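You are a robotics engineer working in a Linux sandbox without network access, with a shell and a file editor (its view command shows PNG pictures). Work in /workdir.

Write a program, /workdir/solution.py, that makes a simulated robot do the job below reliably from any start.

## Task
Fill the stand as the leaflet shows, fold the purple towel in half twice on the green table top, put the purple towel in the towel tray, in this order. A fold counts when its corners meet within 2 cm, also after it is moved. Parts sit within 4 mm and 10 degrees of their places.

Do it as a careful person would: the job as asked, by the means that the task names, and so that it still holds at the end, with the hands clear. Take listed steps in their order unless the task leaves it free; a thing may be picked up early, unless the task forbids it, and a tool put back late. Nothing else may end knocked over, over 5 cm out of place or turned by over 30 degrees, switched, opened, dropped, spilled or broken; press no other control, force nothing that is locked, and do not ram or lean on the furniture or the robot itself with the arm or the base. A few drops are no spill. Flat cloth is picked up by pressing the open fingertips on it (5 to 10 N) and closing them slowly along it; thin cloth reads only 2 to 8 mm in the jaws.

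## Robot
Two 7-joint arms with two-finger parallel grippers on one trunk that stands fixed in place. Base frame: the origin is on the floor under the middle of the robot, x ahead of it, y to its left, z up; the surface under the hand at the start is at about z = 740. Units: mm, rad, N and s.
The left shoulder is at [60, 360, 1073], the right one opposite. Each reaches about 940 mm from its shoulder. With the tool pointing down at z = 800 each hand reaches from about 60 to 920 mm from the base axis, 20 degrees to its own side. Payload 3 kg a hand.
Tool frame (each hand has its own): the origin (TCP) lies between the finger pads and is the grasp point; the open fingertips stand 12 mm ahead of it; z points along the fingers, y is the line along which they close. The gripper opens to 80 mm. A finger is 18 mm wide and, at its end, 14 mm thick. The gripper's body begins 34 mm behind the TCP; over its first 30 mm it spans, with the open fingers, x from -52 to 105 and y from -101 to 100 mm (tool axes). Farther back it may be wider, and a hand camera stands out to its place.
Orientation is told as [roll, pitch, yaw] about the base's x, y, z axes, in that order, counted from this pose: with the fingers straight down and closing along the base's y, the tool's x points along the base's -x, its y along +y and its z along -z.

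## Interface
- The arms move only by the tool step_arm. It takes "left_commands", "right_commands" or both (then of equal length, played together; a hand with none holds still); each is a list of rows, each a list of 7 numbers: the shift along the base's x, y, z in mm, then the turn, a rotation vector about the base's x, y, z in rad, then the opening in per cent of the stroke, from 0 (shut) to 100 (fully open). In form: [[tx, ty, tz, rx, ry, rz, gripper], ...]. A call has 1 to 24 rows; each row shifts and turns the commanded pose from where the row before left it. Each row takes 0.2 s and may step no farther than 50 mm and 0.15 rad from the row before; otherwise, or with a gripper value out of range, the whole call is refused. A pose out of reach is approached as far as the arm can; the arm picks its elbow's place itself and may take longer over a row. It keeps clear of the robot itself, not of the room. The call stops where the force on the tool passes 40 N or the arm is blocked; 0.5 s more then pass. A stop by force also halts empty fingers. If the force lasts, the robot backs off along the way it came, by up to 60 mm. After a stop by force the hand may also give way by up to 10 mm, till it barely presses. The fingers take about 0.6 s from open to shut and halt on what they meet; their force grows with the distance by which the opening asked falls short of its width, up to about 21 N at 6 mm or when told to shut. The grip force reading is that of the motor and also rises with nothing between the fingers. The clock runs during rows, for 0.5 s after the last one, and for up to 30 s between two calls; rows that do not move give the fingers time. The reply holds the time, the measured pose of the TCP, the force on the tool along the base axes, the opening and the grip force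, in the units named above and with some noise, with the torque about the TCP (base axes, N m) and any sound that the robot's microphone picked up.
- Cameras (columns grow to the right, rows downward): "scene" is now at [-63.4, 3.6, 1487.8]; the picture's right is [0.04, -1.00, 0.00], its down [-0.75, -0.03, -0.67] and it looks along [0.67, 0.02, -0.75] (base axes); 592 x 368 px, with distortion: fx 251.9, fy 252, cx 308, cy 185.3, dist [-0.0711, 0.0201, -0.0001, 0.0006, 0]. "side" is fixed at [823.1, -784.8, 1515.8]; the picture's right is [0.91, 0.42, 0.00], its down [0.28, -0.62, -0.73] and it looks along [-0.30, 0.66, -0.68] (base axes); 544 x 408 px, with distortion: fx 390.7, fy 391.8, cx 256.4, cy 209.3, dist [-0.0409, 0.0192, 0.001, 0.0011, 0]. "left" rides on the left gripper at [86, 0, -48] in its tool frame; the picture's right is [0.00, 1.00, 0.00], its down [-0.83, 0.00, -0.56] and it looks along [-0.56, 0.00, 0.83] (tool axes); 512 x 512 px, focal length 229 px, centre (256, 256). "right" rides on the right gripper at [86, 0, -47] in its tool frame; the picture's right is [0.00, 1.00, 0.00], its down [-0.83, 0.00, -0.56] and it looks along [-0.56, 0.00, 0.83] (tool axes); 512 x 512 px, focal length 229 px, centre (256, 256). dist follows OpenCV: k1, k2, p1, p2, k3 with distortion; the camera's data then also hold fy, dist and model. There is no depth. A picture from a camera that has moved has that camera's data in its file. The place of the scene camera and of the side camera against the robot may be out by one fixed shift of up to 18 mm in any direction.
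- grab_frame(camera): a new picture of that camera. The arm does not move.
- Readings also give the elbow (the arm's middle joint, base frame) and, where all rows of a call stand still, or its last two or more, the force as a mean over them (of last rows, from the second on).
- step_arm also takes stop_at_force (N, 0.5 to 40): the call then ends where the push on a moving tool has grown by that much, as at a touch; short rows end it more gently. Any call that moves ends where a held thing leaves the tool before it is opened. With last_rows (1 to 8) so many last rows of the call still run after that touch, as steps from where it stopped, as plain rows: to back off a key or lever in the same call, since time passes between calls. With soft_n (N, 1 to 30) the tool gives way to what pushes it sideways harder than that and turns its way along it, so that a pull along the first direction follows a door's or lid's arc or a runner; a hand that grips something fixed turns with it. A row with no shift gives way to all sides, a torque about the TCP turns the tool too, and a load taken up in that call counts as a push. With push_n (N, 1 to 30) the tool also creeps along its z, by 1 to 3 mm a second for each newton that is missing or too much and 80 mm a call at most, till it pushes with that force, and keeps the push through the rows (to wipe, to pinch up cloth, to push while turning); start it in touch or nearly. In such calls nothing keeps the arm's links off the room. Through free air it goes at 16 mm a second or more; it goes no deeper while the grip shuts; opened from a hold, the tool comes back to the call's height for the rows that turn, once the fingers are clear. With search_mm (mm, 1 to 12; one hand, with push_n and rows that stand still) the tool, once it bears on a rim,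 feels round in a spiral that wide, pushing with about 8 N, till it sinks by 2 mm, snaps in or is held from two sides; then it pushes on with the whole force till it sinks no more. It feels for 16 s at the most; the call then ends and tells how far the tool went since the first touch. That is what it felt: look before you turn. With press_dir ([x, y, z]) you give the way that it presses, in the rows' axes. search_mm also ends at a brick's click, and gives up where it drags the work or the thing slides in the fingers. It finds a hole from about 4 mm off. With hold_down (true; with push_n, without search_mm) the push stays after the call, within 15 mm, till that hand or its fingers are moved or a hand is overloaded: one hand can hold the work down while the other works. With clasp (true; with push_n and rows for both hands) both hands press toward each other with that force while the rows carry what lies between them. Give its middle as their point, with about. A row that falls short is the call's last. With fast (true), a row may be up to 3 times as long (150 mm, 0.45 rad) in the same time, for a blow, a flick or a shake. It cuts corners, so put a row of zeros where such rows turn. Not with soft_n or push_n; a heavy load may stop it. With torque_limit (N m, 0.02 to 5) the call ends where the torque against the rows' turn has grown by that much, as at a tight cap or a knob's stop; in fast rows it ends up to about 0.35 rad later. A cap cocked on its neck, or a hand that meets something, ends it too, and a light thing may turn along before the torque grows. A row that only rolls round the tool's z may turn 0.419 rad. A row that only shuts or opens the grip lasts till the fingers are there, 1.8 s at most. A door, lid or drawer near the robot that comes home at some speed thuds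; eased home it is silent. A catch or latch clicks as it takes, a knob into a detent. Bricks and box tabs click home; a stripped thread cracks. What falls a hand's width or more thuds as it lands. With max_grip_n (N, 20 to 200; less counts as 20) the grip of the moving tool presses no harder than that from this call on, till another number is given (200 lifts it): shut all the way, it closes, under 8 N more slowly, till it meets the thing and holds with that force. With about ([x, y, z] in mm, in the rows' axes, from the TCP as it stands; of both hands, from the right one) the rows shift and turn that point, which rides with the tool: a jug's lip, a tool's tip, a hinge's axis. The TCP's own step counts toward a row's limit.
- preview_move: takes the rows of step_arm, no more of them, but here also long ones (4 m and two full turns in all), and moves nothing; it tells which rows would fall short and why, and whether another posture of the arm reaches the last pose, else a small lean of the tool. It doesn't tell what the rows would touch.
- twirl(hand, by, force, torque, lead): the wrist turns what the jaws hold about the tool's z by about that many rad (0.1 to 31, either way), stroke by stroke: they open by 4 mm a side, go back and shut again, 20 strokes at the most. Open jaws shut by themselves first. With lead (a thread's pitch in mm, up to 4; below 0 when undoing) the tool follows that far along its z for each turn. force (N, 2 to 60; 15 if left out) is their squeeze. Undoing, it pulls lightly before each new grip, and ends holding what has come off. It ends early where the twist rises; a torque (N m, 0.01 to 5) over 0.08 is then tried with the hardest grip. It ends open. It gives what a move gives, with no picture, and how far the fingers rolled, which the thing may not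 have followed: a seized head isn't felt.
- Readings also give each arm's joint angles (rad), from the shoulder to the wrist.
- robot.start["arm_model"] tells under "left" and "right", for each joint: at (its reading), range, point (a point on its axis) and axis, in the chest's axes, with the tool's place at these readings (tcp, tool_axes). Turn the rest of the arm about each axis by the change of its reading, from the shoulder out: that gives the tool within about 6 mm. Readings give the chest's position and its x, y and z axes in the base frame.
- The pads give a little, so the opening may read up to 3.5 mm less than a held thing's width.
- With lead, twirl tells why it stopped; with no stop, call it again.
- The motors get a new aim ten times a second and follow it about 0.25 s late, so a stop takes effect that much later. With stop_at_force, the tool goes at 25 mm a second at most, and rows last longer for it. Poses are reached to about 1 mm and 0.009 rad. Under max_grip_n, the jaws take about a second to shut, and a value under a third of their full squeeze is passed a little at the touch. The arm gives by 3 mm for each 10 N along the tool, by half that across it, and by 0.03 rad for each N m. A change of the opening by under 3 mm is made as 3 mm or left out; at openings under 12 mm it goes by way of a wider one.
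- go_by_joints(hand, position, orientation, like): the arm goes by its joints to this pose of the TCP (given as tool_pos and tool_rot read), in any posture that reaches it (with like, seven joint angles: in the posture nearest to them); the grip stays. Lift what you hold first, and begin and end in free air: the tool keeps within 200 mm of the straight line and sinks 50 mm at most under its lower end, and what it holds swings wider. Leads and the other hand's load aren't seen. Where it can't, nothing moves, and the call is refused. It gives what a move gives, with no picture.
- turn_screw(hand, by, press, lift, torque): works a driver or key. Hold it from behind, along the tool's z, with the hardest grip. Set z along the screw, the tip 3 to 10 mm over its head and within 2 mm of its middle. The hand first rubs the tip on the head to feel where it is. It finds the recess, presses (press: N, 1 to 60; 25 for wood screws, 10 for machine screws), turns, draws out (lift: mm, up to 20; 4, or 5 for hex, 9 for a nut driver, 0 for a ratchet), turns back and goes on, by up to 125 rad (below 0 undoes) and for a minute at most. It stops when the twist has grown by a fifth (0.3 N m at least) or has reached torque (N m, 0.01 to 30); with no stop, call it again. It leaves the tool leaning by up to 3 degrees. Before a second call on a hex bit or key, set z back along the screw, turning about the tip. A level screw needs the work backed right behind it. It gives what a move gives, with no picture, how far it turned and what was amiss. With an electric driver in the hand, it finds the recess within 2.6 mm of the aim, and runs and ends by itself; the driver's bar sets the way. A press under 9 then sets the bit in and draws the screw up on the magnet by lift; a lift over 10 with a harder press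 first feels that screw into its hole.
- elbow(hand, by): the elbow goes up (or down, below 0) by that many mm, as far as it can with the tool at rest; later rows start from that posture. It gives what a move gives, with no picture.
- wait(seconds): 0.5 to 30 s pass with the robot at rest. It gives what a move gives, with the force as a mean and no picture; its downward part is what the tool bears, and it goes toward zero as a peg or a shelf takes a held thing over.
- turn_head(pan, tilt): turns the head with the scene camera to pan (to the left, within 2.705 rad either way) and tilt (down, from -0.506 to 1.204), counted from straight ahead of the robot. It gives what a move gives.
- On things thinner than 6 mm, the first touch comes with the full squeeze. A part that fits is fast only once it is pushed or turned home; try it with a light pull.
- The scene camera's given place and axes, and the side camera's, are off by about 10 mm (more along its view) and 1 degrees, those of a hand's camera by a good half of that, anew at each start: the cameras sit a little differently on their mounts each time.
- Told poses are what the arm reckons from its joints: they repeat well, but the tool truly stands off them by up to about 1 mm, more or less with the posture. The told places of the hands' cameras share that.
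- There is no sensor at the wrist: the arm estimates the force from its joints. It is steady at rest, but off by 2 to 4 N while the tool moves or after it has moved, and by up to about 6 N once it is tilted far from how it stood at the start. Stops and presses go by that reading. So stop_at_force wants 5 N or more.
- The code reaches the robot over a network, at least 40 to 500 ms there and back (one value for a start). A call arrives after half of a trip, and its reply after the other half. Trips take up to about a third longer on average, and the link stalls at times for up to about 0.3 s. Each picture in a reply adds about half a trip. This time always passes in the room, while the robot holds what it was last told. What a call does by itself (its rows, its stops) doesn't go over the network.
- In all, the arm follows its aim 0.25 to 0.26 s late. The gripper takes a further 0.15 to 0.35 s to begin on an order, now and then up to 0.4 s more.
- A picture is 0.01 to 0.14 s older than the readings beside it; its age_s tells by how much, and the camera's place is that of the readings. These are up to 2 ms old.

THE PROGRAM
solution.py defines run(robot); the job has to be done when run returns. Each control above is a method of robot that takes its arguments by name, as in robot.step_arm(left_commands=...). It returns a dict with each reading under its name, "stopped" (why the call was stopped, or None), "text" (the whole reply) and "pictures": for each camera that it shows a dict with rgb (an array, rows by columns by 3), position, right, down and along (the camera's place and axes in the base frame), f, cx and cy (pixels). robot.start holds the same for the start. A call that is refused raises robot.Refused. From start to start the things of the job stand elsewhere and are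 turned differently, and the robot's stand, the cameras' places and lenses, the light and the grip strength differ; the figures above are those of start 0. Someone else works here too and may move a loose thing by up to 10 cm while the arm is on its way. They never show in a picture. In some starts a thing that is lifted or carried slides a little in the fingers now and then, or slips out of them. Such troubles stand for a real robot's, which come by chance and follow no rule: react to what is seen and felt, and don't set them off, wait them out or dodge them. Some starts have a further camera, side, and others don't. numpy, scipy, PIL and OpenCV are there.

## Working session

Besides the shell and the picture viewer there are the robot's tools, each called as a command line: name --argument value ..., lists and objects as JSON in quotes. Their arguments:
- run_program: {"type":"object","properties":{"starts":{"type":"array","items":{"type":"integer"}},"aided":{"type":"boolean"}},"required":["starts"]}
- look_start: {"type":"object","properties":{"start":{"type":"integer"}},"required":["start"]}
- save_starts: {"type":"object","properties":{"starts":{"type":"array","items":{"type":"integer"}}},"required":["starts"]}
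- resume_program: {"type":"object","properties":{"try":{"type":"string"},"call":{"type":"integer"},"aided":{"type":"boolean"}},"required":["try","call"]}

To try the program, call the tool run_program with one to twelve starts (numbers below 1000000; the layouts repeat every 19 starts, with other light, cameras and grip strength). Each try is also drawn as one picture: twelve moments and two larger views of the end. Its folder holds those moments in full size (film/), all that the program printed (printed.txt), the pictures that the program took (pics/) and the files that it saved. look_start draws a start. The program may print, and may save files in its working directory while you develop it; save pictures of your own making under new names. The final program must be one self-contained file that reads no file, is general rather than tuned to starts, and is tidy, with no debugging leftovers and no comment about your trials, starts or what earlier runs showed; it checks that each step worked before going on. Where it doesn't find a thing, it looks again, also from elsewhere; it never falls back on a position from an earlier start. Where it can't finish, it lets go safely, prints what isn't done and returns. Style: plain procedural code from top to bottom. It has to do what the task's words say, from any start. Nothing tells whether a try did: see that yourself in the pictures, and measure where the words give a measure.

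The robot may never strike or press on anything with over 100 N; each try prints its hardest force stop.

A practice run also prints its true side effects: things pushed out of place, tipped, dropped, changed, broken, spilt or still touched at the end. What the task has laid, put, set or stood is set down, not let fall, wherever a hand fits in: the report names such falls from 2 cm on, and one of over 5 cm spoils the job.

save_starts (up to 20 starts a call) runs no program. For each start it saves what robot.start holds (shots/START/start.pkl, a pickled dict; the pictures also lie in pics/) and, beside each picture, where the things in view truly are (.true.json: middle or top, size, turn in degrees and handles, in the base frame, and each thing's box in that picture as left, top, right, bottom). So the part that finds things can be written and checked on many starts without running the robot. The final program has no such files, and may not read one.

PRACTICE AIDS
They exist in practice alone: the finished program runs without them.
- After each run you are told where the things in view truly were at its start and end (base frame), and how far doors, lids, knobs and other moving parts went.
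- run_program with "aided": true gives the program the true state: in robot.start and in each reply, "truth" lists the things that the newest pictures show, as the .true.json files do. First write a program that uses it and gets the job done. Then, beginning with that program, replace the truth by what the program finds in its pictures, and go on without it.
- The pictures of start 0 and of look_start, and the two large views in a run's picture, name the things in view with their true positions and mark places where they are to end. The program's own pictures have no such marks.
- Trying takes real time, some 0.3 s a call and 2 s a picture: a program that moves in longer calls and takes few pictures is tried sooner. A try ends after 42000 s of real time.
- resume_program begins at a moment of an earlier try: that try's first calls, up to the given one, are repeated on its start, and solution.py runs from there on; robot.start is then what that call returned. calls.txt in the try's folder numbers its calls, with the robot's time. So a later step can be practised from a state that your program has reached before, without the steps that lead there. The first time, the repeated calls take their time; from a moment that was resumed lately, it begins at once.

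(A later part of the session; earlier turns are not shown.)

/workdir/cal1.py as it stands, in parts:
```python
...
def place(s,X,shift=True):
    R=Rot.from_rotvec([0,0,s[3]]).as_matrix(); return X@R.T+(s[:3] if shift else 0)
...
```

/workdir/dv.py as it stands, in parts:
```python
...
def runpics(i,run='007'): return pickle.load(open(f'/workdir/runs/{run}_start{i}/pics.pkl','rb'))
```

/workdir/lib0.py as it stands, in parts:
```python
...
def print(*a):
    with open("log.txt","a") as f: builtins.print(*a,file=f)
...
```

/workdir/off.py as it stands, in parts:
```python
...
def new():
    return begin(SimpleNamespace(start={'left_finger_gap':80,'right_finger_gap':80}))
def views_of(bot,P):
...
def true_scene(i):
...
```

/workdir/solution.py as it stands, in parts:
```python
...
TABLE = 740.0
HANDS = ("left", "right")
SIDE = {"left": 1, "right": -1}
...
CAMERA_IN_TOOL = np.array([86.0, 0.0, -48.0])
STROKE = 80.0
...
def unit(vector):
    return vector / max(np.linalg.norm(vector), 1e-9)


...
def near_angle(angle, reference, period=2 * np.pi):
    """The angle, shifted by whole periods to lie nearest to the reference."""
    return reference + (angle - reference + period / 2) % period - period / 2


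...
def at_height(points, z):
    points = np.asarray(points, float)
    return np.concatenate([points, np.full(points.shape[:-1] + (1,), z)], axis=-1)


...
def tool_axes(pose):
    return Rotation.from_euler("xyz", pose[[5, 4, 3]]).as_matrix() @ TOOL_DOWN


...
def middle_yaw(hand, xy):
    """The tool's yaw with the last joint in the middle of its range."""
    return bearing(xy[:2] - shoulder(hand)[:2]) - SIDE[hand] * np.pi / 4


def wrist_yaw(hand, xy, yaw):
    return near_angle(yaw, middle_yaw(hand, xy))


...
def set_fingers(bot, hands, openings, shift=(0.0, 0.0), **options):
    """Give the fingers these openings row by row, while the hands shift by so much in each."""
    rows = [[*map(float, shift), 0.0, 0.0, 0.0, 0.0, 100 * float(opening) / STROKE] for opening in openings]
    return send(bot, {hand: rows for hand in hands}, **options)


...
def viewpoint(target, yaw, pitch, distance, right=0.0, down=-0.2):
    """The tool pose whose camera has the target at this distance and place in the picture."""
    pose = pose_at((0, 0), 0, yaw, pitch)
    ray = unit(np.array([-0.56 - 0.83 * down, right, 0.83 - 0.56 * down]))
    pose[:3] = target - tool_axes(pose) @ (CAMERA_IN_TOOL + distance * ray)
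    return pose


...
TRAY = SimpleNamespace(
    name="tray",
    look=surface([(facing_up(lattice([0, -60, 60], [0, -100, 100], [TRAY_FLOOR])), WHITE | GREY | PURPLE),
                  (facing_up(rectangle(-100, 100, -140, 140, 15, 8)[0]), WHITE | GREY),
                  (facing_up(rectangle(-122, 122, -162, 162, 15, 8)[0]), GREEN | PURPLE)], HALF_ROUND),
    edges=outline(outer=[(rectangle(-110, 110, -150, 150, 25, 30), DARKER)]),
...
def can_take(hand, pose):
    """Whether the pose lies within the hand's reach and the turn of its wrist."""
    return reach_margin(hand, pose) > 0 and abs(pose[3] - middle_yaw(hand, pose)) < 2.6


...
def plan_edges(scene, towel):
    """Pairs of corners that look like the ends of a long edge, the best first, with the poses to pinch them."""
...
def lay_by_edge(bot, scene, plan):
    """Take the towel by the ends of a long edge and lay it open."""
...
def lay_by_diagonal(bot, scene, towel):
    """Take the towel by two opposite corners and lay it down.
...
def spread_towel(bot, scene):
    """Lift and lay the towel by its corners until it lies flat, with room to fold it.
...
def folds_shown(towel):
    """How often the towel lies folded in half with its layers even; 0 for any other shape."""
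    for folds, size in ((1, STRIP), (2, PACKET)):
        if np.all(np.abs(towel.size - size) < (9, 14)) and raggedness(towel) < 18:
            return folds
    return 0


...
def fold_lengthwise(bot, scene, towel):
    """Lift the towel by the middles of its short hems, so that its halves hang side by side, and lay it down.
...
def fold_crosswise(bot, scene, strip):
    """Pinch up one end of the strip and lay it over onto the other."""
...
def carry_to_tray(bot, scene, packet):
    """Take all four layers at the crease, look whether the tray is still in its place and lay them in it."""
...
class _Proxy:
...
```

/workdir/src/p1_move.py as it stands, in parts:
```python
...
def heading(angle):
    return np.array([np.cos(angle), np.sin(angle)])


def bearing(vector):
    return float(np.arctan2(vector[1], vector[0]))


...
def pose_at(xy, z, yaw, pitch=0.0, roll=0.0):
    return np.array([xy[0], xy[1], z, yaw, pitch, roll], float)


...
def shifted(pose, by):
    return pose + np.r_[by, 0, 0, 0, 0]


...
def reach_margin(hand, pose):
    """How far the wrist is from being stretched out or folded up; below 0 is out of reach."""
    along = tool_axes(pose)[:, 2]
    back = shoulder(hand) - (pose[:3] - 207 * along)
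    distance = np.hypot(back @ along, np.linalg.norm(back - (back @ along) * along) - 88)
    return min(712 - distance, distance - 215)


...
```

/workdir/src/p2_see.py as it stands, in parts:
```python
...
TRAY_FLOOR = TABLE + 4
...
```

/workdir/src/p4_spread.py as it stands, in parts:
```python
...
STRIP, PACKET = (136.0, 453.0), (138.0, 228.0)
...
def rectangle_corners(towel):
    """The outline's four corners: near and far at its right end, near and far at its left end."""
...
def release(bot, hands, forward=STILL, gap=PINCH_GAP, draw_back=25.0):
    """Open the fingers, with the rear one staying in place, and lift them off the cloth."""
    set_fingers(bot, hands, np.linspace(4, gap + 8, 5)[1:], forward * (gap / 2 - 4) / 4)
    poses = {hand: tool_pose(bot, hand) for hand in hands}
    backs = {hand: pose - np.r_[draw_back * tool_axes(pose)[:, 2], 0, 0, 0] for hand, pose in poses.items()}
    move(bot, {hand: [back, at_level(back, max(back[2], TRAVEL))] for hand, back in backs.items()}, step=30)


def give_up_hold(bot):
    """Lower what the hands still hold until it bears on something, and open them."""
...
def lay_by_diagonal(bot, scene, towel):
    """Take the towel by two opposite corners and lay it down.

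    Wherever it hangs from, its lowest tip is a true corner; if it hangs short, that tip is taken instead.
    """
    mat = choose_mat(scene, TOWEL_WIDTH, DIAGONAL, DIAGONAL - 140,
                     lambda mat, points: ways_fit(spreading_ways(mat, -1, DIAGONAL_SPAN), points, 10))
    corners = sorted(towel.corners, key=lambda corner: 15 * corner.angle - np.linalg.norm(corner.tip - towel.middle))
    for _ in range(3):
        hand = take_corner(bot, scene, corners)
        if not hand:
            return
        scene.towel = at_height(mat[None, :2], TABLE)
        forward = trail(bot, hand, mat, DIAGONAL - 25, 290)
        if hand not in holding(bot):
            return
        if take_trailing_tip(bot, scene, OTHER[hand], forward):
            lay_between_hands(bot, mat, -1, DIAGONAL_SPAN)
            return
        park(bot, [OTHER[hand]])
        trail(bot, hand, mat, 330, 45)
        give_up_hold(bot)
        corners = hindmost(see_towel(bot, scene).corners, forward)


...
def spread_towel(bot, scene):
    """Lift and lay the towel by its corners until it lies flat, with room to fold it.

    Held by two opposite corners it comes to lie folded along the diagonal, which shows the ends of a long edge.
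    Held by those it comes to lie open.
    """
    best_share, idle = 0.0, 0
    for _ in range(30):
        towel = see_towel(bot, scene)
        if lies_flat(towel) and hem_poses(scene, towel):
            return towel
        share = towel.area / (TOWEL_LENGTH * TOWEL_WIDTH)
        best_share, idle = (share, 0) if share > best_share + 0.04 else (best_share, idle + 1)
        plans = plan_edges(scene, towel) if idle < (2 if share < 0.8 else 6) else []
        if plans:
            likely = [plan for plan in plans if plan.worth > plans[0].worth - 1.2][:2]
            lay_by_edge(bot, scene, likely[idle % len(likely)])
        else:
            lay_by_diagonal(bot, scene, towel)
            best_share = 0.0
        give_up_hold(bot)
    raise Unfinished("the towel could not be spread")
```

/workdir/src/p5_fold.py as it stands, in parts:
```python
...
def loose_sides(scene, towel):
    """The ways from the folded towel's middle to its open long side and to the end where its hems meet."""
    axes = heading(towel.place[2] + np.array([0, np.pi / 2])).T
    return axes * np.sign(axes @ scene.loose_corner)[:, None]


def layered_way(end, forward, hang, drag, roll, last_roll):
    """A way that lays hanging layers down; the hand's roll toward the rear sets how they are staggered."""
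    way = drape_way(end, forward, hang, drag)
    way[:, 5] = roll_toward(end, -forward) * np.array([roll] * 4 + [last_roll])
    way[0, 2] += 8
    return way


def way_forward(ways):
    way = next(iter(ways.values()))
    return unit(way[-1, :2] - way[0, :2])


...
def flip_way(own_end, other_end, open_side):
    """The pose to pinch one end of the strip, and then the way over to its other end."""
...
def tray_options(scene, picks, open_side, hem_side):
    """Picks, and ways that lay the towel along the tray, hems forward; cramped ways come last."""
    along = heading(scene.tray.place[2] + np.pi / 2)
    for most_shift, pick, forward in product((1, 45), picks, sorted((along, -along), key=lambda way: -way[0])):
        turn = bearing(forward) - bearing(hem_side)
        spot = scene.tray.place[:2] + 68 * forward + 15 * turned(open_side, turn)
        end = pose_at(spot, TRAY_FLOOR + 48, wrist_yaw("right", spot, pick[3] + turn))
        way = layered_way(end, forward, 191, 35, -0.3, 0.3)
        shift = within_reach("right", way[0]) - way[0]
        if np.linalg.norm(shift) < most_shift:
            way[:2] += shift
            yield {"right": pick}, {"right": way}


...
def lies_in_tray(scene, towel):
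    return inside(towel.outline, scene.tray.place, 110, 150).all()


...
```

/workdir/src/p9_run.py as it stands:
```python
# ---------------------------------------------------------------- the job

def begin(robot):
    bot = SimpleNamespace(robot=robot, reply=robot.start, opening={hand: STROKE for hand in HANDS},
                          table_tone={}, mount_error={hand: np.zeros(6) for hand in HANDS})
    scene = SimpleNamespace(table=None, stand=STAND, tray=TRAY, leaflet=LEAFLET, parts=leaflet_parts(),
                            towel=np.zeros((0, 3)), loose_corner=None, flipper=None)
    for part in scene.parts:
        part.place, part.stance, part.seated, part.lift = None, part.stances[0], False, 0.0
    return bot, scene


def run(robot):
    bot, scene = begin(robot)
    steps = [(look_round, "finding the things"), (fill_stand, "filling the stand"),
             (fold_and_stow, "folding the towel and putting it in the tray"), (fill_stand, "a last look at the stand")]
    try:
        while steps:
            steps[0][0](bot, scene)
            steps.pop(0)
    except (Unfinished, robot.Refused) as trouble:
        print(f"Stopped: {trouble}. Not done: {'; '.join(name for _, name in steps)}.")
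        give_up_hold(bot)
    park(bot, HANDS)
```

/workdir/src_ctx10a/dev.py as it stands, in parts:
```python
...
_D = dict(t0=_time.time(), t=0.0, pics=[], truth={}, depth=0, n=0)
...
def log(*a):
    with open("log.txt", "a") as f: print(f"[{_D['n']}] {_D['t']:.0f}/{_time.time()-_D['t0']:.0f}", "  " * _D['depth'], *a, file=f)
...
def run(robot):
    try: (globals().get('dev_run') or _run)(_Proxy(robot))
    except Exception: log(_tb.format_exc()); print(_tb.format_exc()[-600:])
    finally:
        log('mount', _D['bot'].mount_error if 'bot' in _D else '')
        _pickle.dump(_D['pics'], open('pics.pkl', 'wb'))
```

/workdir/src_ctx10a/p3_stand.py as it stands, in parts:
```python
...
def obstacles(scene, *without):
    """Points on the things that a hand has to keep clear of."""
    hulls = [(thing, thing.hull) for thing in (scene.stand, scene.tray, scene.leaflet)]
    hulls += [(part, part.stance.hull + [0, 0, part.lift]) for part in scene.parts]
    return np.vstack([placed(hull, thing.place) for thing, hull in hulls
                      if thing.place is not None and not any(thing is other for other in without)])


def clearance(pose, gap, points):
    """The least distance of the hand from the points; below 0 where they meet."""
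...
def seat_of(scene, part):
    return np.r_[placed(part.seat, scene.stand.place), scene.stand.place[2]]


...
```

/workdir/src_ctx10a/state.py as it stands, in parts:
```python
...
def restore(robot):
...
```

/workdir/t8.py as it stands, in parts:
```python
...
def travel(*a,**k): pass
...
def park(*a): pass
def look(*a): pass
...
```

```bash
cd /workdir; cat > t18.py <<'E'
exec(open("off.py").read())
np.set_printoptions(precision=2)
for i in range(19):
    bot,scene=true_scene(i)
    for p in scene.parts: p.place,p.seated,p.lift=seat_of(scene,p),True,6.
    P=obstacles(scene); along=heading(scene.tray.place[2]+np.pi/2); out=f'{i} tray {scene.tray.place}'
    for f in sorted((along,-along),key=lambda w:-w[0]):
        end=pose_at(scene.tray.place[:2]+68*f,TRAY_FLOOR+48,bearing(f)-np.pi/2); w=layered_way(end,f,191,35,-.3,.3)
        out+=f" | {f[0]:+.1f} reach {[round(reach_margin('right',p)) for p in [*w,shifted(w[-1],26*f)]]} cl {min(clearance(p,20,P) for p in w):.0f} {clearance(shifted(w[-1],26*f),68,P):.0f}"
    print(out)
E
python3 t18.py
```

```text
0 tray [ 656.   -424.     -1.34] | +1.0 reach [120, 146, 200, 247, 71, 46] cl 36 11 | -1.0 reach [-6, 32, 92, 142, 194, 171] cl 36 11
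1 tray [ 429.   -271.     -1.97] | +0.9 reach [-37, -32, 0, 36, 194, 217] cl 36 11 | -0.9 reach [229, 231, 174, 127, 8, -7] cl 36 11
2 tray [ 603.   -534.     -2.04] | +0.9 reach [79, 108, 166, 216, 95, 70] cl 36 11 | -0.9 reach [16, 55, 117, 169, 160, 136] cl 36 11
3 tray [ 600.   -450.     -1.57] | +1.0 reach [58, 86, 143, 193, 118, 93] cl 36 11 | -1.0 reach [39, 78, 140, 192, 138, 114] cl 36 11
4 tray [ 618.   -536.     -1.85] | +1.0 reach [90, 120, 179, 230, 79, 53] cl 36 11 | -1.0 reach [0, 39, 101, 153, 173, 148] cl 36 11
5 tray [ 668.  -394.    -1.1] | +0.9 reach [152, 173, 219, 236, 70, 47] cl 36 11 | -0.9 reach [-2, 34, 91, 138, 214, 194] cl 36 11
6 tray [ 606.   -257.     -2.01] | +0.9 reach [115, 132, 172, 210, 129, 106] cl 36 11 | -0.9 reach [58, 94, 149, 194, 169, 152] cl 36 11
7 tray [ 498.  -409.    -1.2] | +0.9 reach [-12, 4, 49, 92, 234, 210] cl 36 11 | -0.9 reach [158, 196, 242, 193, 52, 33] cl 36 11
8 tray [ 556.   -452.     -1.43] | +1.0 reach [28, 52, 105, 152, 165, 140] cl 36 11 | -1.0 reach [87, 126, 186, 237, 103, 81] cl 36 11
9 tray [ 636.   -410.     -1.66] | +1.0 reach [83, 113, 172, 223, 86, 60] cl 36 11 | -1.0 reach [6, 46, 108, 160, 166, 141] cl 36 11
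10 tray [ 478.   -371.     -1.73] | +1.0 reach [-66, -43, 13, 64, 246, 220] cl 36 11 | -1.0 reach [165, 205, 229, 176, 18, -4] cl 36 11
11 tray [ 466.   -246.     -1.52] | +1.0 reach [-57, -36, 19, 68, 244, 219] cl 36 11 | -1.0 reach [164, 204, 231, 179, 23, 1] cl 36 11
12 tray [ 561.   -456.     -1.54] | +1.0 reach [25, 51, 107, 156, 156, 131] cl 36 11 | -1.0 reach [77, 116, 178, 230, 105, 81] cl 36 11
13 tray [ 449.   -499.     -1.87] | +1.0 reach [-74, -50, 7, 59, 247, 225] cl 36 11 | -1.0 reach [169, 209, 225, 172, 13, -10] cl 36 11
14 tray [ 600.   -450.     -1.57] | +1.0 reach [58, 86, 143, 193, 118, 93] cl 36 11 | -1.0 reach [39, 78, 140, 192, 138, 114] cl 36 11
15 tray [ 613.   -576.     -1.26] | +1.0 reach [161, 177, 214, 247, 96, 74] cl 36 11 | -1.0 reach [27, 62, 115, 158, 211, 194] cl 36 11
16 tray [ 600.   -450.     -1.57] | +1.0 reach [58, 86, 143, 193, 118, 93] cl 36 11 | -1.0 reach [39, 78, 140, 192, 138, 114] cl 36 11
17 tray [ 544.   -424.     -1.73] | +1.0 reach [-4, 24, 82, 133, 176, 150] cl 36 11 | -1.0 reach [95, 135, 198, 247, 81, 57] cl 36 11
18 tray [ 698.   -479.     -1.82] | +1.0 reach [153, 184, 243, 203, 16, -10] cl 36 11 | -1.0 reach [-63, -24, 38, 90, 234, 209] cl 36 11
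```

```bash
cd /workdir; python3 - <<'E'
def sub(path, old, new):
    s=open(path).read(); assert s.count(old)==1,(path,old,s.count(old)); open(path,'w').write(s.replace(old,new))
p='src/p5_fold.py'
sub(p,'''    along = heading(scene.tray.place[2] + np.pi / 2)
    for most_shift, pick, forward in product((1, 45), picks, sorted((along, -along), key=lambda way: -way[0])):''',
'''    along = heading(near_angle(scene.tray.place[2] + np.pi / 2, 0.0, np.pi))
    for most_shift, last_roll, pick, forward in product((1, 45), (0.3, 0.15, -0.1), picks, (along, -along)):''')
sub(p,'191, 35, -0.3, 0.3)','191, 35, -0.3, last_roll)')
p='src/p4_spread.py'
sub(p,'''    set_fingers(bot, hands, np.linspace(4, gap + 8, 5)[1:], forward * (gap / 2 - 4) / 4)
''','''    if not set_fingers(bot, hands, np.linspace(4, gap + 8, 5)[1:], forward * (gap / 2 - 4) / 4):
        set_fingers(bot, hands, [gap + 8])
''')
sub(p,'''    corners = sorted(towel.corners, key=lambda corner: 15 * corner.angle - np.linalg.norm(corner.tip - towel.middle))
''','''    corners = sorted(towel.corners, key=lambda corner: 15 * corner.angle - np.linalg.norm(corner.tip - towel.middle)
                     - corner.tip @ scene.loose_corner)
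''')
sub(p,'''            best_share = 0.0
        give_up_hold(bot)
''','''            best_share = 0.0
        give_up_hold(bot)
        scene.loose_corner = np.zeros(2)
''')
sub('src/p9_run.py','loose_corner=None','loose_corner=np.zeros(2)')
E
python3 t8.py | cut -d'|' -f1,5-
cat > src/exp.py <<'E'

_CAP = 1120
def corner_shots(bot, scene, towel):
    open_side, hem_side = loose_sides(scene, towel); intray = lies_in_tray(scene, towel)
    corner = at_height(towel.place[:2] + (towel.size[0] / 2 - 4) * open_side + (towel.size[1] / 2 - 4) * hem_side, TABLE + 12 + 4 * intray)
    points = np.vstack([obstacles(scene), at_height(towel.cloth[::20], TABLE + 32)])
    park(bot, ['left']); diag = unit(open_side + hem_side)
    for tag, out, pitch, dist, down in (('top', diag, 0.1, 170, 0.0), ('hem', hem_side, -0.35, 150, 0.03), ('diag', diag, -0.35, 150, 0.03), ('side', open_side, -0.35, 150, 0.03)):
        tries = [viewpoint(corner, wrist_yaw('right', corner, bearing(-out) + turn), p, dist, -np.tan(turn) * 0.85, down + (p - pitch)) for p in (pitch, pitch + 0.25) for turn in (0, 0.5, -0.5)]
        pose = next((p for p in tries if can_take('right', p) and clearance(p, STROKE, points) > 10), None)
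        if pose is not None and travel(bot, {'right': pose}, opening=STROKE):
            look(bot, 'right'); _D['pics'][-1].update(tag=tag, corner=corner, sides=np.array([open_side, hem_side]), intray=intray, rect=(towel.place, towel.size))
        else: log('   no shot', tag)
    t = _D['truth'].get('towel tray'); log('   TRAY', t and (t.get('centre'), t.get('yaw')))
_see = see_towel
def see_towel(bot, scene, z=TABLE + 4):
    towel = _see(bot, scene, z)
    if z >= TABLE + 12 and np.all(np.abs(towel.size - PACKET) < 25): corner_shots(bot, scene, towel)
    return towel
_fas = fold_and_stow
def fold_and_stow(bot, scene):
    _fas(bot, scene); log('DONE ONCE')
    if _D['t'] < 680: _fas(bot, scene); log('DONE TWICE')
E
python3 - <<'E'
s=open('/workdir/src/dev.py').read()
s=s.replace("    except Exception: log(_tb.format_exc()); print(_tb.format_exc()[-600:])","    except Exception as e: log(_tb.format_exc()); print(repr(e) if 'time cap' in str(e) else _tb.format_exc()[-600:])")
open('/workdir/src/dev.py','w').write(s)
E
./build.sh src/dev.py src/exp.py; python3 -m pyflakes solution.py 2>/dev/null | head
cat > t19.py <<'E'
exec(open("off.py").read())
np.set_printoptions(precision=2)
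bot,_=new(); P=runpics(50,'034'); v=views_of(bot,P[:2])[1]
c=np.array([500,-100,752.])
for turn in (0,.5,-.5):
  for p,d in ((-.35,.03),(-.1,.28)):
    pose=viewpoint(c,turn,p,150,-np.tan(turn)*.85,d); cam=pose[:3]+tool_axes(pose)@CAMERA_IN_TOOL; print(turn,p,cam-c,pose[2]-TABLE)
E
python3 t19.py
```

```text
0 front 355 | (495 -24 0) room 46 2.3s | r f1 -1 r0.5 | fwd 1 reach 62 yaws 0.0 -1.3
1 front 205 | (594 15 30) room 43 1.7s | r f1 -1 r0.5 | fwd -1 reach 64 yaws 0.5 1.2
2 front 355 | (510 -33 0) room 86 3.3s | r f1 -1 r0.5 | fwd 1 reach 60 yaws 0.0 -2.0
3 front 305 | (484 -15 0) room 98 3.6s | r f1 -1 r0.5 | fwd 1 reach 62 yaws 0.0 -1.6
4 front 305 | (475 -9 0) room 56 4.2s | r f1 -1 r0.5 | fwd 1 reach 62 yaws 0.0 -1.9
5 front 405 | (518 39 0) room 36 2.3s | l f1 -1 r0.5 | fwd 1 reach 211 yaws 0.0 2.0
6 front 355 | (624 162 0) room 38 0.8s | l f1 -1 r0.5 | fwd 1 reach 144 yaws 0.0 1.1
7 front 255 | (401 -21 15) room 21 3.0s | r f1 -1 r0.5 | fwd -1 reach 147 yaws 0.3 1.9
8 front 305 | (484 -15 0) room 41 1.5s | r f1 -1 r0.5 | fwd 1 reach 62 yaws 0.0 -1.4
9 front 305 | (466 3 0) room 37 3.1s | l f1 -1 r0.5 | fwd 1 reach 153 yaws 0.0 1.5
10 front 205 | (459 24 30) room 43 0.3s | r f1 -1 r0.5 | fwd -1 reach 125 yaws 0.5 1.4
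11 front 205 | (423 129 -25) room 28 0.7s | l f1 -1 r0.5 | fwd -1 reach 106 yaws -0.4 -1.5
12 front 355 | (537 -51 20) room 36 6.3s | r f1 -1 r0.5 | fwd 1 reach 115 yaws 0.3 -1.5
13 front 255 | (446 0 0) room 56 0.3s | r f1 -1 r0.5 | fwd -1 reach 71 yaws 0.0 1.3
14 front 305 | (484 -15 0) room 79 2.4s | r f1 -1 r0.5 | fwd 1 reach 62 yaws 0.0 -1.6
15 front 305 | (484 -15 0) room 72 2.4s | r f1 -1 r0.5 | fwd 1 reach 62 yaws 0.0 -1.3
16 front 305 | (484 -15 0) room 98 3.0s | r f1 -1 r0.5 | fwd 1 reach 62 yaws 0.0 -1.6
17 front 305 | (451 -6 0) room 35 0.3s | r f1 -1 r0.5 | fwd -1 reach 73 yaws 0.0 1.4
18 front 355 | (486 -45 0) room 36 0.9s | r f1 -1 r0.5 | fwd 1 reach 84 yaws 0.0 -1.8
1842 solution.py
0 -0.35 [-124.03    0.     84.36] 80.75648536995095
0 -0.1 [-123.44    0.     85.22] 58.04660163680478
0.5 -0.35 [-129.      1.41   76.53] 72.93295764806021
0.5 -0.1 [-128.24   -0.36   77.81] 50.63911027656832
-0.5 -0.35 [-129.     -1.41   76.53] 72.93295764806021
-0.5 -0.1 [-128.24    0.36   77.81] 50.63911027656832
```

```bash
cd /workdir; cat > fake.py <<'E'
# a kinematic stand-in for the robot, to exercise code paths offline
import sys,os,pickle,numpy as np
from scipy.spatial.transform import Rotation as Rn
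os.makedirs('/tmp/999_start50',exist_ok=True)
S=pickle.load(open('/workdir/shots/12/start.pkl','rb')); P=pickle.load(open('/workdir/runs/034_start50/pics.pkl','rb'))
src=open('/workdir/solution.py').read(); os.chdir('/tmp/999_start50'); open('log.txt','w'); exec(src); exec(open('/workdir/src/state.py').read())
class Fake:
    Refused=type('Refused',(Exception,),{})
    def __init__(s): s.start=dict(S); s.r=dict(S); s.k=58; s.held=8.0; s.yaw={'left':0.,'right':0.}
    def step_arm(s,**k):
        r=dict(s.r)
        for h in HANDS:
            rows=k.get(h+'_commands') or []; assert len(rows)<=24
            for row in rows:
                assert np.linalg.norm(row[:3])<=50 and np.linalg.norm(row[3:6])<=.15 and 0<=row[6]<=100,row
                r[h+'_tool_pos']=list(np.array(r[h+'_tool_pos'])+row[:3]); r[h+'_tool_rot']=list((Rn.from_rotvec(row[3:6])*Rn.from_euler('xyz',r[h+'_tool_rot'])).as_euler('xyz'))
                s.yaw[h]=near_angle(r[h+'_tool_rot'][2],s.yaw[h]); r[h+'_finger_gap']=max(row[6]*.8,s.held); r['t']+=.2
            j=list(r[h+'_joint angles']); j[6]=SIDE[h]*(s.yaw[h]-middle_yaw(h,np.array(r[h+'_tool_pos'])))-np.pi/4; r[h+'_joint angles']=j
        r['stopped']=None; r['text']=''; s.r=r; return r
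    def preview_move(s,**k): return dict(text='ok')
    def grab_frame(s,camera):
        p=[p for p in P[s.k:s.k+2] if p['hand']==camera][0]; return dict(s.r,pictures={camera:p['pic']},truth=p['truth'])
E
cat > t20.py <<'E'
exec(open('/workdir/fake.py').read())
F=Fake(); bot,scene=restore(_Proxy(F)); bot.table_tone={'left':np.array([-.15,-.18,4.97]),'right':np.array([-.13,-.2,4.93])}
F.k=43; t=see_towel(bot,scene); lay_by_edge(bot,scene,plan_edges(scene,t)[0]); lay_by_diagonal(bot,scene,t); give_up_hold(bot)
F.k=48; F.held=4; t=spread_towel(bot,scene); print(fold_lengthwise(bot,scene,t),scene.loose_corner)
F.k=53; t=see_towel(bot,scene,TABLE+7); print(folds_shown(t),fold_crosswise(bot,scene,t),scene.loose_corner)
F.k=58; t=see_towel(bot,scene,TABLE+12); print(folds_shown(t),carry_to_tray(bot,scene,t)); F.held=12; print(carry_to_tray(bot,scene,t),scene.loose_corner)
F.k=64; t=see_towel(bot,scene,TABLE+16); print(folds_shown(t),lies_in_tray(scene,t),[p.get('tag') for p in _D['pics'] if p.get('tag')],_D['t'])
F.k=43; _CAP=_D['t']+400
try: spread_towel(bot,scene)
except RuntimeError as e: print(e)
E
python3 t20.py 2>&1 | tail -20; grep -c . /tmp/999_start50/log.txt; grep "no shot\|TRAY" /tmp/999_start50/log.txt
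```

```text
True [ 0.91 -0.42]
1 False [ 0.91 -0.42]
2 True
True [0.61 0.79]
2 True ['top', 'hem', 'diag', 'side', 'top', 'hem', 'diag', 'side'] 256.399999999994
time cap
568
[89] 188/5     TRAY ([561.0, -456.0, 752.0], -88.0)
[125] 256/6     TRAY ([561.0, -456.0, 752.0], -88.0)
```

```bash
cd /workdir; cat > t21.py <<'E'
exec(open('/workdir/fake.py').read())
F=Fake(); bot,scene=restore(_Proxy(F)); bot.table_tone={'left':np.array([-.15,-.18,4.97]),'right':np.array([-.13,-.2,4.93])}
F.k=48; F.held=4; t=spread_towel(bot,scene); print(fold_lengthwise(bot,scene,t),scene.loose_corner,scene.flipper)
F.k=53; t=see_towel(bot,scene,TABLE+7); print(t.place)
for hand in HANDS:
    a,b=rectangle_corners(t).mean(axis=1)[::-SIDE[hand]]; w=flip_way(a,b,loose_sides(scene,t)[0]); Pn=obstacles(scene)
    op=shifted(w[-1],26*way_forward({hand:w}))
    print(hand,[round(reach_margin(hand,p)) for p in [*w,op]],[round(clearance(p,50,Pn)) for p in w],round(clearance(op,68,Pn)))
E
python3 t21.py; grep choose_mat /tmp/999_start50/log.txt | tail -1;  grep choose_mat runs/034_start50/log.txt | tail -1
```

```text
True [ 0.91 -0.42] left
[487.52 -44.87   0.21]
left [140, 117, 120, 157, 202, 36, -14, -43, -33, -56] [26, 25, 70, 138, 239, 159, 89, 38, 13] 10
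right [199, 198, 189, 188, 240, 155, 117, 94, 99, 81] [15, 22, 76, 160, 237, 135, 82, 35, 20] 20
[3] 2/4    = choose_mat [549.   -42.    -0.43] 3.3s
[165] 347/1667    = choose_mat [483.   -48.     0.17] 4.0s
```

run_program --starts '[100,101,102,104,105,106,107,108,112,113,115,117]' --aided true

```text
start 100: the program ran to its end; ended at 784 s after 377 calls; force stops 0; side effects: none; picture: runs/047_start100/film.png
truly, at the start (base frame, mm): guest stand middle [643.0, 361.0, 751.0], turned -130.0 degrees; guest beaker middle [573.0, 32.0, 778.0], turned -73.0 degrees; small shampoo bottle middle [551.0, 128.0, 778.0], turned -109.0 degrees; small bath foam bottle middle [614.0, 216.0, 778.0], turned 81.0 degrees; small lotion bottle middle [667.0, 65.0, 778.0], turned -18.0 degrees; guest soap middle [759.0, 23.0, 751.0], turned -76.0 degrees; purple towel middle [608.0, -73.0, 761.0], its own corners [[505.0, -95.0, 743.0], [595.0, -151.0, 747.0], [764.0, -139.0, 743.0], [532.0, -111.0, 805.0]], 25% lying open; green table top top [765.0, -100.0, 740.0], turned -90.0 degrees; towel tray top [668.0, -394.0, 744.0], turned -63.0 degrees; towel tray middle [668.0, -394.0, 752.0], turned -63.0 degrees; guest stand leaflet middle [944.0, 233.0, 873.0], turned -95.0 degrees
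truly, at the end (base frame, mm): guest stand middle [644.0, 362.0, 751.0], turned -130.0 degrees; guest beaker middle [694.0, 321.0, 784.0], turned -24.0 degrees; small shampoo bottle middle [667.0, 400.0, 784.0], turned -74.0 degrees; small bath foam bottle middle [640.0, 367.0, 784.0], turned 69.0 degrees; small lotion bottle middle [613.0, 334.0, 784.0], turned 84.0 degrees; guest soap middle [594.0, 404.0, 757.0], turned -130.0 degrees; purple towel middle [637.0, -408.0, 757.0], its own corners [[698.0, -310.0, 747.0], [710.0, -302.0, 747.0], [704.0, -297.0, 756.0], [706.0, -303.0, 767.0]], 26% lying open; green table top top [765.0, -100.0, 740.0], turned -90.0 degrees; towel tray top [668.0, -394.0, 744.0], turned -63.0 degrees

start 101: the program ran to its end; ended at 350 s after 229 calls; force stops 0; side effects: none; picture: runs/047_start101/film.png
truly, at the start (base frame, mm): guest stand middle [654.0, 565.0, 751.0], turned 111.0 degrees; guest beaker middle [582.0, 288.0, 778.0], turned -163.0 degrees; small shampoo bottle middle [635.0, 189.0, 778.0], turned 136.0 degrees; small bath foam bottle middle [763.0, 279.0, 778.0], turned 1.0 degrees; small lotion bottle middle [501.0, 472.0, 778.0], turned -7.0 degrees; guest soap middle [429.0, 442.0, 751.0], turned -175.0 degrees; purple towel middle [590.0, 2.0, 761.0], its own corners [[482.0, -41.0, 743.0], [569.0, -79.0, 749.0], [741.0, -75.0, 743.0], [504.0, -30.0, 801.0]], 26% lying open; green table top top [715.0, 50.0, 740.0], turned -90.0 degrees; towel tray top [606.0, -257.0, 744.0], turned -115.0 degrees; towel tray middle [606.0, -257.0, 752.0], turned -115.0 degrees
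truly, at the end (base frame, mm): guest stand middle [654.0, 565.0, 751.0], turned 111.0 degrees; guest beaker middle [594.0, 543.0, 784.0], turned -127.0 degrees; small shampoo bottle middle [674.0, 528.0, 784.0], turned 171.0 degrees; small bath foam bottle middle [668.0, 372.0, 753.0], turned -133.0 degrees; small lotion bottle middle [501.0, 472.0, 778.0], turned -7.0 degrees; guest soap middle [429.0, 442.0, 751.0], turned -175.0 degrees; purple towel middle [590.0, 2.0, 761.0], its own corners [[482.0, -41.0, 743.0], [569.0, -79.0, 749.0], [741.0, -75.0, 743.0], [504.0, -30.0, 801.0]], 26% lying open; green table top top [715.0, 50.0, 740.0], turned -90.0 degrees; towel tray top [606.0, -257.0, 744.0], turned -115.0 degrees
Stopped: the bath foam is not in the stand. Not done: filling the stand; folding the towel and putting it in the tray; a last look at the stand.

start 102: the program ran to its end; ended at 730 s after 366 calls; force stops 0; side effects: none; picture: runs/047_start102/film.png
truly, at the start (base frame, mm): guest stand middle [486.0, 325.0, 751.0], turned -177.0 degrees; guest beaker middle [642.0, 44.0, 778.0], turned 149.0 degrees; small shampoo bottle middle [474.0, 31.0, 778.0], turned -89.0 degrees; small bath foam bottle middle [537.0, 160.0, 778.0], turned -161.0 degrees; small lotion bottle middle [557.0, 103.0, 778.0], turned 53.0 degrees; guest soap middle [336.0, 172.0, 751.0], turned -2.0 degrees; purple towel middle [474.0, -114.0, 760.0], its own corners [[361.0, -149.0, 743.0], [448.0, -188.0, 748.0], [615.0, -205.0, 743.0], [388.0, -136.0, 803.0]], 27% lying open; green table top top [615.0, -100.0, 740.0], turned -90.0 degrees; towel tray top [498.0, -409.0, 744.0], turned -69.0 degrees; guest stand leaflet middle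 [826.0, 183.0, 873.0], turned -90.0 degrees; towel tray middle [498.0, -409.0, 752.0], turned -69.0 degrees
truly, at the end (base frame, mm): guest stand middle [486.0, 325.0, 751.0], turned -177.0 degrees; guest beaker middle [489.0, 262.0, 784.0], turned 168.0 degrees; small shampoo bottle middle [528.0, 336.0, 784.0], turned -97.0 degrees; small bath foam bottle middle [485.0, 332.0, 784.0], turned 173.0 degrees; small lotion bottle middle [443.0, 330.0, 784.0], turned 109.0 degrees; guest soap middle [482.0, 390.0, 757.0], turned 3.0 degrees; purple towel middle [481.0, -413.0, 756.0], its own corners [[352.0, -390.0, 758.0], [364.0, -387.0, 763.0], [362.0, -398.0, 747.0], [350.0, -395.0, 753.0]], 27% lying open; green table top top [615.0, -100.0, 740.0], turned -90.0 degrees; towel tray top [498.0, -409.0, 744.0], turned -69.0 degrees; towel tray middle [498.0, -409.0, 752.0], turned -69.0 degrees

start 104: the program ran to its end; ended at 719 s after 387 calls; force stops 0; side effects: none; picture: runs/047_start104/film.png
truly, at the start (base frame, mm): guest stand middle [543.0, 373.0, 751.0], turned 14.0 degrees; guest beaker middle [459.0, 104.0, 778.0], turned -139.0 degrees; small shampoo bottle middle [352.0, 170.0, 778.0], turned -153.0 degrees; small bath foam bottle middle [409.0, 234.0, 778.0], turned 176.0 degrees; small lotion bottle middle [403.0, 336.0, 778.0], turned -15.0 degrees; guest soap middle [557.0, 102.0, 751.0], turned 100.0 degrees; purple towel middle [574.0, -115.0, 762.0], its own corners [[454.0, -118.0, 743.0], [528.0, -180.0, 748.0], [708.0, -229.0, 744.0], [483.0, -126.0, 799.0]], 25% lying open; green table top top [665.0, -50.0, 740.0], turned -90.0 degrees; towel tray top [636.0, -410.0, 744.0], turned -95.0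 degrees; towel tray middle [636.0, -410.0, 752.0], turned -95.0 degrees; guest stand leaflet middle [849.0, 197.0, 873.0], turned -90.0 degrees
truly, at the end (base frame, mm): guest stand middle [544.0, 374.0, 751.0], turned 14.0 degrees; guest beaker middle [530.0, 434.0, 784.0], turned -90.0 degrees; small shampoo bottle middle [505.0, 357.0, 784.0], turned -167.0 degrees; small bath foam bottle middle [546.0, 367.0, 784.0], turned -117.0 degrees; small lotion bottle middle [588.0, 378.0, 784.0], turned 29.0 degrees; guest soap middle [560.0, 312.0, 757.0], turned 14.0 degrees; purple towel middle [648.0, -395.0, 757.0], its own corners [[764.0, -374.0, 765.0], [771.0, -363.0, 755.0], [776.0, -361.0, 747.0], [763.0, -347.0, 747.0]], 27% lying open; green table top top [665.0, -50.0, 740.0], turned -90.0 degrees; towel tray top [636.0, -410.0, 744.0], turned -95.0 degrees

start 105: the program ran to its end; ended at 973 s after 478 calls; force stops 0; side effects: none; picture: runs/047_start105/film.png
truly, at the start (base frame, mm): guest stand middle [473.0, 354.0, 751.0], turned 34.0 degrees; guest beaker middle [399.0, 549.0, 778.0], turned 111.0 degrees; small shampoo bottle middle [297.0, 307.0, 778.0], turned -72.0 degrees; small bath foam bottle middle [326.0, 134.0, 778.0], turned 83.0 degrees; small lotion bottle middle [328.0, 414.0, 778.0], turned 42.0 degrees; guest soap middle [571.0, 122.0, 751.0], turned -43.0 degrees; purple towel middle [402.0, -19.0, 762.0], its own corners [[298.0, -80.0, 743.0], [398.0, -110.0, 767.0], [566.0, -50.0, 743.0], [342.0, -89.0, 781.0]], 26% lying open; green table top top [565.0, 0.0, 740.0], turned -90.0 degrees; towel tray top [478.0, -371.0, 744.0], turned -99.0 degrees; guest stand leaflet middle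 [718.0, 426.0, 873.0], turned -87.0 degrees; towel tray middle [478.0, -371.0, 752.0], turned -99.0 degrees
truly, at the end (base frame, mm): guest stand middle [473.0, 354.0, 751.0], turned 34.0 degrees; guest beaker middle [438.0, 407.0, 784.0], turned 87.0 degrees; small shampoo bottle middle [441.0, 325.0, 784.0], turned -105.0 degrees; small bath foam bottle middle [477.0, 349.0, 784.0], turned -178.0 degrees; small lotion bottle middle [513.0, 372.0, 784.0], turned 61.0 degrees; guest soap middle [510.0, 302.0, 757.0], turned 34.0 degrees; purple towel middle [463.0, -360.0, 758.0], its own corners [[351.0, -319.0, 747.0], [342.0, -303.0, 751.0], [343.0, -304.0, 759.0], [359.0, -309.0, 764.0]], 26% lying open; green table top top [565.0, 0.0, 740.0], turned -90.0 degrees; towel tray top [478.0, -371.0, 744.0], turned -99.0 degrees; towel tray middle [478.0, -371.0, 752.0], turned -99.0 degrees

start 106: the program ran to its end; ended at 1126 s after 520 calls; force stops 22, the hardest at 313 N; side effects: none; picture: runs/047_start106/film.png
truly, at the start (base frame, mm): guest stand middle [526.0, 491.0, 751.0], turned 123.0 degrees; guest beaker middle [577.0, 168.0, 778.0], turned 138.0 degrees; small shampoo bottle middle [579.0, 44.0, 778.0], turned 18.0 degrees; small bath foam bottle middle [447.0, 130.0, 778.0], turned 0.0 degrees; small lotion bottle middle [349.0, 294.0, 778.0], turned 117.0 degrees; guest soap middle [293.0, 432.0, 751.0], turned 61.0 degrees; purple towel middle [505.0, -19.0, 762.0], its own corners [[388.0, -28.0, 743.0], [464.0, -88.0, 747.0], [631.0, -124.0, 743.0], [415.0, -30.0, 801.0]], 27% lying open; green table top top [565.0, 0.0, 740.0], turned -90.0 degrees; towel tray top [466.0, -246.0, 744.0], turned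 -87.0 degrees; towel tray middle [466.0, -246.0, 752.0], turned -87.0 degrees; guest stand leaflet middle [757.0, 350.0, 873.0], turned -90.0 degrees
truly, at the end (base frame, mm): guest stand middle [526.0, 491.0, 751.0], turned 123.0 degrees; guest beaker middle [472.0, 456.0, 784.0], turned 174.0 degrees; small shampoo bottle middle [555.0, 458.0, 784.0], turned 86.0 degrees; small bath foam bottle middle [531.0, 494.0, 784.0], turned 66.0 degrees; small lotion bottle middle [509.0, 530.0, 784.0], turned 164.0 degrees; guest soap middle [581.0, 525.0, 757.0], turned 123.0 degrees; purple towel middle [447.0, 123.0, 743.0], its own corners [[309.0, -103.0, 743.0], [584.0, -103.0, 743.0], [579.0, 354.0, 744.0], [302.0, 344.0, 745.0]], 100% lying open; green table top top [565.0, 0.0, 740.0], turned -90.0 degrees; towel tray top [466.0, -247.0, 744.0], turned -87.0 degrees; towel tray middle [466.0, -247.0, 752.0], turned -87.0 degrees; guest stand leaflet middle [804.0, 353.0, 873.0], turned -78.0 degrees
RuntimeError('time cap')

start 107: the program ran to its end; ended at 920 s after 413 calls; force stops 0; side effects: none; picture: runs/047_start107/film.png
truly, at the start (base frame, mm): guest stand middle [561.0, 299.0, 751.0], turned -79.0 degrees; guest beaker middle [383.0, 213.0, 778.0], turned 125.0 degrees; small shampoo bottle middle [571.0, 80.0, 778.0], turned -26.0 degrees; small bath foam bottle middle [625.0, 8.0, 778.0], turned 130.0 degrees; small lotion bottle middle [741.0, 168.0, 778.0], turned 42.0 degrees; guest soap middle [444.0, 67.0, 751.0], turned -154.0 degrees; purple towel middle [576.0, -147.0, 760.0], its own corners [[460.0, -173.0, 743.0], [541.0, -231.0, 763.0], [712.0, -233.0, 743.0], [488.0, -190.0, 784.0]], 26%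 lying open; green table top top [715.0, -150.0, 740.0], turned -90.0 degrees; towel tray top [561.0, -456.0, 744.0], turned -88.0 degrees; towel tray middle [561.0, -456.0, 752.0], turned -88.0 degrees; guest stand leaflet middle [932.0, 97.0, 873.0], turned -92.0 degrees
truly, at the end (base frame, mm): guest stand middle [561.0, 299.0, 751.0], turned -79.0 degrees; guest beaker middle [624.0, 311.0, 784.0], turned 151.0 degrees; small shampoo bottle middle [547.0, 339.0, 784.0], turned 1.0 degrees; small bath foam bottle middle [554.0, 297.0, 784.0], turned 172.0 degrees; small lotion bottle middle [563.0, 255.0, 784.0], turned 16.0 degrees; guest soap middle [497.0, 285.0, 757.0], turned -79.0 degrees; purple towel middle [582.0, -460.0, 757.0], its own corners [[682.0, -509.0, 747.0], [695.0, -511.0, 748.0], [696.0, -514.0, 755.0], [691.0, -509.0, 765.0]], 26% lying open; green table top top [715.0, -150.0, 740.0], turned -90.0 degrees; towel tray top [561.0, -456.0, 744.0], turned -88.0 degrees; towel tray middle [561.0, -456.0, 752.0], turned -88.0 degrees

start 108: the program ran to its end; ended at 928 s after 448 calls; force stops 0; side effects: none; picture: runs/047_start108/film.png
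truly, at the start (base frame, mm): guest stand middle [540.0, 385.0, 751.0], turned 173.0 degrees; guest beaker middle [565.0, 142.0, 778.0], turned 73.0 degrees; small shampoo bottle middle [410.0, 269.0, 778.0], turned 180.0 degrees; small bath foam bottle middle [301.0, 193.0, 778.0], turned 175.0 degrees; small lotion bottle middle [349.0, 278.0, 778.0], turned 148.0 degrees; guest soap middle [356.0, 124.0, 751.0], turned -114.0 degrees; purple towel middle [470.0, -171.0, 761.0], its own corners [[352.0, -160.0, 743.0], [419.0, -235.0, 749.0], [578.0, -300.0, 743.0], [381.0, -175.0, 803.0]], 26% lying open; green table top top [615.0, -150.0, 740.0], turned -90.0 degrees; towel tray top [449.0, -499.0, 744.0], turned -107.0 degrees; guest stand leaflet middle [862.0, 159.0, 873.0], turned -91.0 degrees; towel tray middle [449.0, -499.0, 752.0], turned -107.0 degrees
truly, at the end (base frame, mm): guest stand middle [541.0, 384.0, 751.0], turned 173.0 degrees; guest beaker middle [533.0, 321.0, 784.0], turned 80.0 degrees; small shampoo bottle middle [585.0, 386.0, 784.0], turned 112.0 degrees; small bath foam bottle middle [542.0, 390.0, 784.0], turned -80.0 degrees; small lotion bottle middle [500.0, 395.0, 784.0], turned -114.0 degrees; guest soap middle [549.0, 450.0, 757.0], turned 173.0 degrees; purple towel middle [429.0, -491.0, 756.0], its own corners [[344.0, -395.0, 747.0], [363.0, -457.0, 747.0], [352.0, -394.0, 770.0], [338.0, -398.0, 756.0]], 27% lying open; green table top top [615.0, -150.0, 740.0], turned -90.0 degrees; towel tray top [449.0, -499.0, 744.0], turned -107.0 degrees; towel tray middle [449.0, -499.0, 752.0], turned -107.0 degrees

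start 112: the program ran to its end; ended at 830 s after 396 calls; force stops 0; side effects: none; picture: runs/047_start112/film.png
truly, at the start (base frame, mm): guest stand middle [606.0, 298.0, 751.0], turned -165.0 degrees; guest beaker middle [657.0, 11.0, 778.0], turned -55.0 degrees; small shampoo bottle middle [365.0, 174.0, 778.0], turned -34.0 degrees; small bath foam bottle middle [366.0, -25.0, 778.0], turned -20.0 degrees; small lotion bottle middle [532.0, 61.0, 778.0], turned -33.0 degrees; guest soap middle [444.0, 282.0, 751.0], turned 116.0 degrees; purple towel middle [577.0, -92.0, 761.0], its own corners [[462.0, -123.0, 743.0], [548.0, -165.0, 747.0], [721.0, -181.0, 743.0], [494.0, -120.0, 806.0]], 25% lying open; green table top top [665.0, -100.0, 740.0], turned -90.0 degrees; towel tray top [544.0, -424.0, 744.0], turned -99.0 degrees; guest stand leaflet middle [859.0, 264.0, 873.0], turned -86.0 degrees; towel tray middle [544.0, -424.0, 752.0], turned -99.0 degrees
truly, at the end (base frame, mm): guest stand middle [606.0, 298.0, 751.0], turned -165.0 degrees; guest beaker middle [623.0, 237.0, 784.0], turned -39.0 degrees; small shampoo bottle middle [645.0, 317.0, 784.0], turned -28.0 degrees; small bath foam bottle middle [603.0, 305.0, 784.0], turned -36.0 degrees; small lotion bottle middle [563.0, 294.0, 784.0], turned 50.0 degrees; guest soap middle [587.0, 362.0, 757.0], turned 15.0 degrees; purple towel middle [521.0, -416.0, 755.0], its own corners [[420.0, -353.0, 747.0], [410.0, -344.0, 753.0], [409.0, -351.0, 763.0], [426.0, -350.0, 764.0]], 27% lying open; green table top top [665.0, -100.0, 740.0], turned -90.0 degrees; towel tray top [544.0, -424.0, 744.0], turned -99.0 degrees; towel tray middle [544.0, -424.0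, 752.0], turned -99.0 degrees

start 113: the program ran to its end; ended at 922 s after 417 calls; force stops 0; side effects: none; picture: runs/047_start113/film.png
truly, at the start (base frame, mm): guest stand middle [626.0, 273.0, 751.0], turned -102.0 degrees; guest beaker middle [671.0, 82.0, 778.0], turned 99.0 degrees; small shampoo bottle middle [416.0, 327.0, 778.0], turned 62.0 degrees; small bath foam bottle middle [473.0, 289.0, 778.0], turned -102.0 degrees; small lotion bottle middle [761.0, 415.0, 778.0], turned -51.0 degrees; guest soap middle [433.0, -36.0, 751.0], turned -146.0 degrees; purple towel middle [557.0, -100.0, 760.0], its own corners [[440.0, -125.0, 743.0], [525.0, -172.0, 747.0], [704.0, -191.0, 743.0], [471.0, -142.0, 788.0]], 26% lying open; green table top top [715.0, -100.0, 740.0], turned -90.0 degrees; towel tray top [698.0, -479.0, 744.0], turned -104.0 degrees; towel tray middle [698.0, -479.0, 752.0], turned -104.0 degrees; guest stand leaflet middle [907.0, 183.0, 873.0], turned -94.0 degrees
truly, at the end (base frame, mm): guest stand middle [626.0, 273.0, 751.0], turned -102.0 degrees; guest beaker middle [688.0, 261.0, 784.0], turned 118.0 degrees; small shampoo bottle middle [627.0, 316.0, 784.0], turned 96.0 degrees; small bath foam bottle middle [619.0, 274.0, 784.0], turned -98.0 degrees; small lotion bottle middle [611.0, 232.0, 784.0], turned -93.0 degrees; guest soap middle [562.0, 285.0, 757.0], turned -101.0 degrees; purple towel middle [719.0, -489.0, 756.0], its own corners [[813.0, -564.0, 747.0], [824.0, -572.0, 748.0], [825.0, -565.0, 760.0], [816.0, -555.0, 767.0]], 27% lying open; green table top top [715.0, -100.0, 740.0], turned -90.0 degrees; towel tray top [698.0, -479.0, 744.0], turned -104.0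 degrees

start 115: the program ran to its end; ended at 583 s after 458 calls; force stops 0; side effects: none; picture: runs/047_start115/film.png
truly, at the start (base frame, mm): guest stand middle [527.0, 441.0, 751.0], turned -114.0 degrees; guest beaker middle [437.0, 192.0, 778.0], turned 94.0 degrees; small shampoo bottle middle [330.0, 216.0, 778.0], turned 102.0 degrees; small bath foam bottle middle [260.0, 142.0, 778.0], turned -73.0 degrees; small lotion bottle middle [553.0, 171.0, 778.0], turned 123.0 degrees; guest soap middle [258.0, 316.0, 751.0], turned -96.0 degrees; purple towel middle [488.0, -20.0, 760.0], its own corners [[371.0, -45.0, 743.0], [452.0, -91.0, 747.0], [630.0, -122.0, 743.0], [400.0, -33.0, 804.0]], 27% lying open; green table top top [565.0, 0.0, 740.0], turned -90.0 degrees; towel tray top [429.0, -271.0, 744.0], turned -113.0 degrees; guest stand leaflet middle [805.0, 355.0, 873.0], turned -85.0 degrees; towel tray middle [429.0, -271.0, 752.0], turned -113.0 degrees
truly, at the end (base frame, mm): guest stand middle [527.0, 442.0, 751.0], turned -114.0 degrees; guest beaker middle [585.0, 416.0, 784.0], turned 122.0 degrees; small shampoo bottle middle [539.0, 484.0, 784.0], turned 157.0 degrees; small bath foam bottle middle [520.0, 445.0, 784.0], turned 106.0 degrees; small lotion bottle middle [503.0, 405.0, 784.0], turned 98.0 degrees; guest soap middle [468.0, 470.0, 757.0], turned -114.0 degrees; purple towel middle [478.0, 106.0, 743.0], its own corners [[411.0, 364.0, 743.0], [674.0, 276.0, 748.0], [552.0, -147.0, 743.0], [293.0, -72.0, 743.0]], 99% lying open; green table top top [565.0, 0.0, 740.0], turned -90.0 degrees; towel tray top [429.0, -271.0, 744.0], turned -113.0 degrees; guest stand leaflet middle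 [805.0, 355.0, 873.0], turned -85.0 degrees; towel tray middle [429.0, -271.0, 752.0], turned -113.0 degrees
Stopped: the towel does not lie folded in the tray. Not done: folding the towel and putting it in the tray; a last look at the stand.

start 117: the program ran to its end; ended at 1122 s after 486 calls; force stops 0; side effects: guest towel is still touched; picture: runs/047_start117/film.png
truly, at the start (base frame, mm): guest stand middle [636.0, 405.0, 751.0], turned -123.0 degrees; guest beaker middle [588.0, 121.0, 778.0], turned 5.0 degrees; small shampoo bottle middle [541.0, 246.0, 778.0], turned 103.0 degrees; small bath foam bottle middle [394.0, 401.0, 778.0], turned 163.0 degrees; small lotion bottle middle [632.0, 255.0, 778.0], turned 24.0 degrees; guest soap middle [364.0, 218.0, 751.0], turned 47.0 degrees; purple towel middle [483.0, -21.0, 760.0], its own corners [[375.0, -73.0, 743.0], [466.0, -100.0, 746.0], [644.0, -97.0, 743.0], [399.0, -55.0, 803.0]], 29% lying open; green table top top [665.0, 0.0, 740.0], turned -90.0 degrees; towel tray top [562.0, -380.0, 744.0], turned -84.0 degrees; towel tray middle [562.0, -380.0, 752.0], turned -84.0 degrees; guest stand leaflet middle [894.0, 383.0, 873.0], turned -89.0 degrees
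truly, at the end (base frame, mm): guest stand middle [636.0, 405.0, 751.0], turned -123.0 degrees; guest beaker middle [689.0, 371.0, 784.0], turned 30.0 degrees; small shampoo bottle middle [653.0, 446.0, 784.0], turned 116.0 degrees; small bath foam bottle middle [630.0, 409.0, 784.0], turned 126.0 degrees; small lotion bottle middle [608.0, 373.0, 784.0], turned 132.0 degrees; guest soap middle [581.0, 440.0, 757.0], turned 57.0 degrees; purple towel middle [477.0, 268.0, 932.0], its own corners [[506.0, 256.0, 798.0], [521.0, 269.0, 904.0], [543.0, 226.0, 860.0], [426.0, 250.0, 752.0]], 13% lying open; green table top top [665.0, 0.0, 740.0], turned -90.0 degrees; towel tray top [562.0, -380.0, 744.0], turned -84.0 degrees
RuntimeError('time cap')
```

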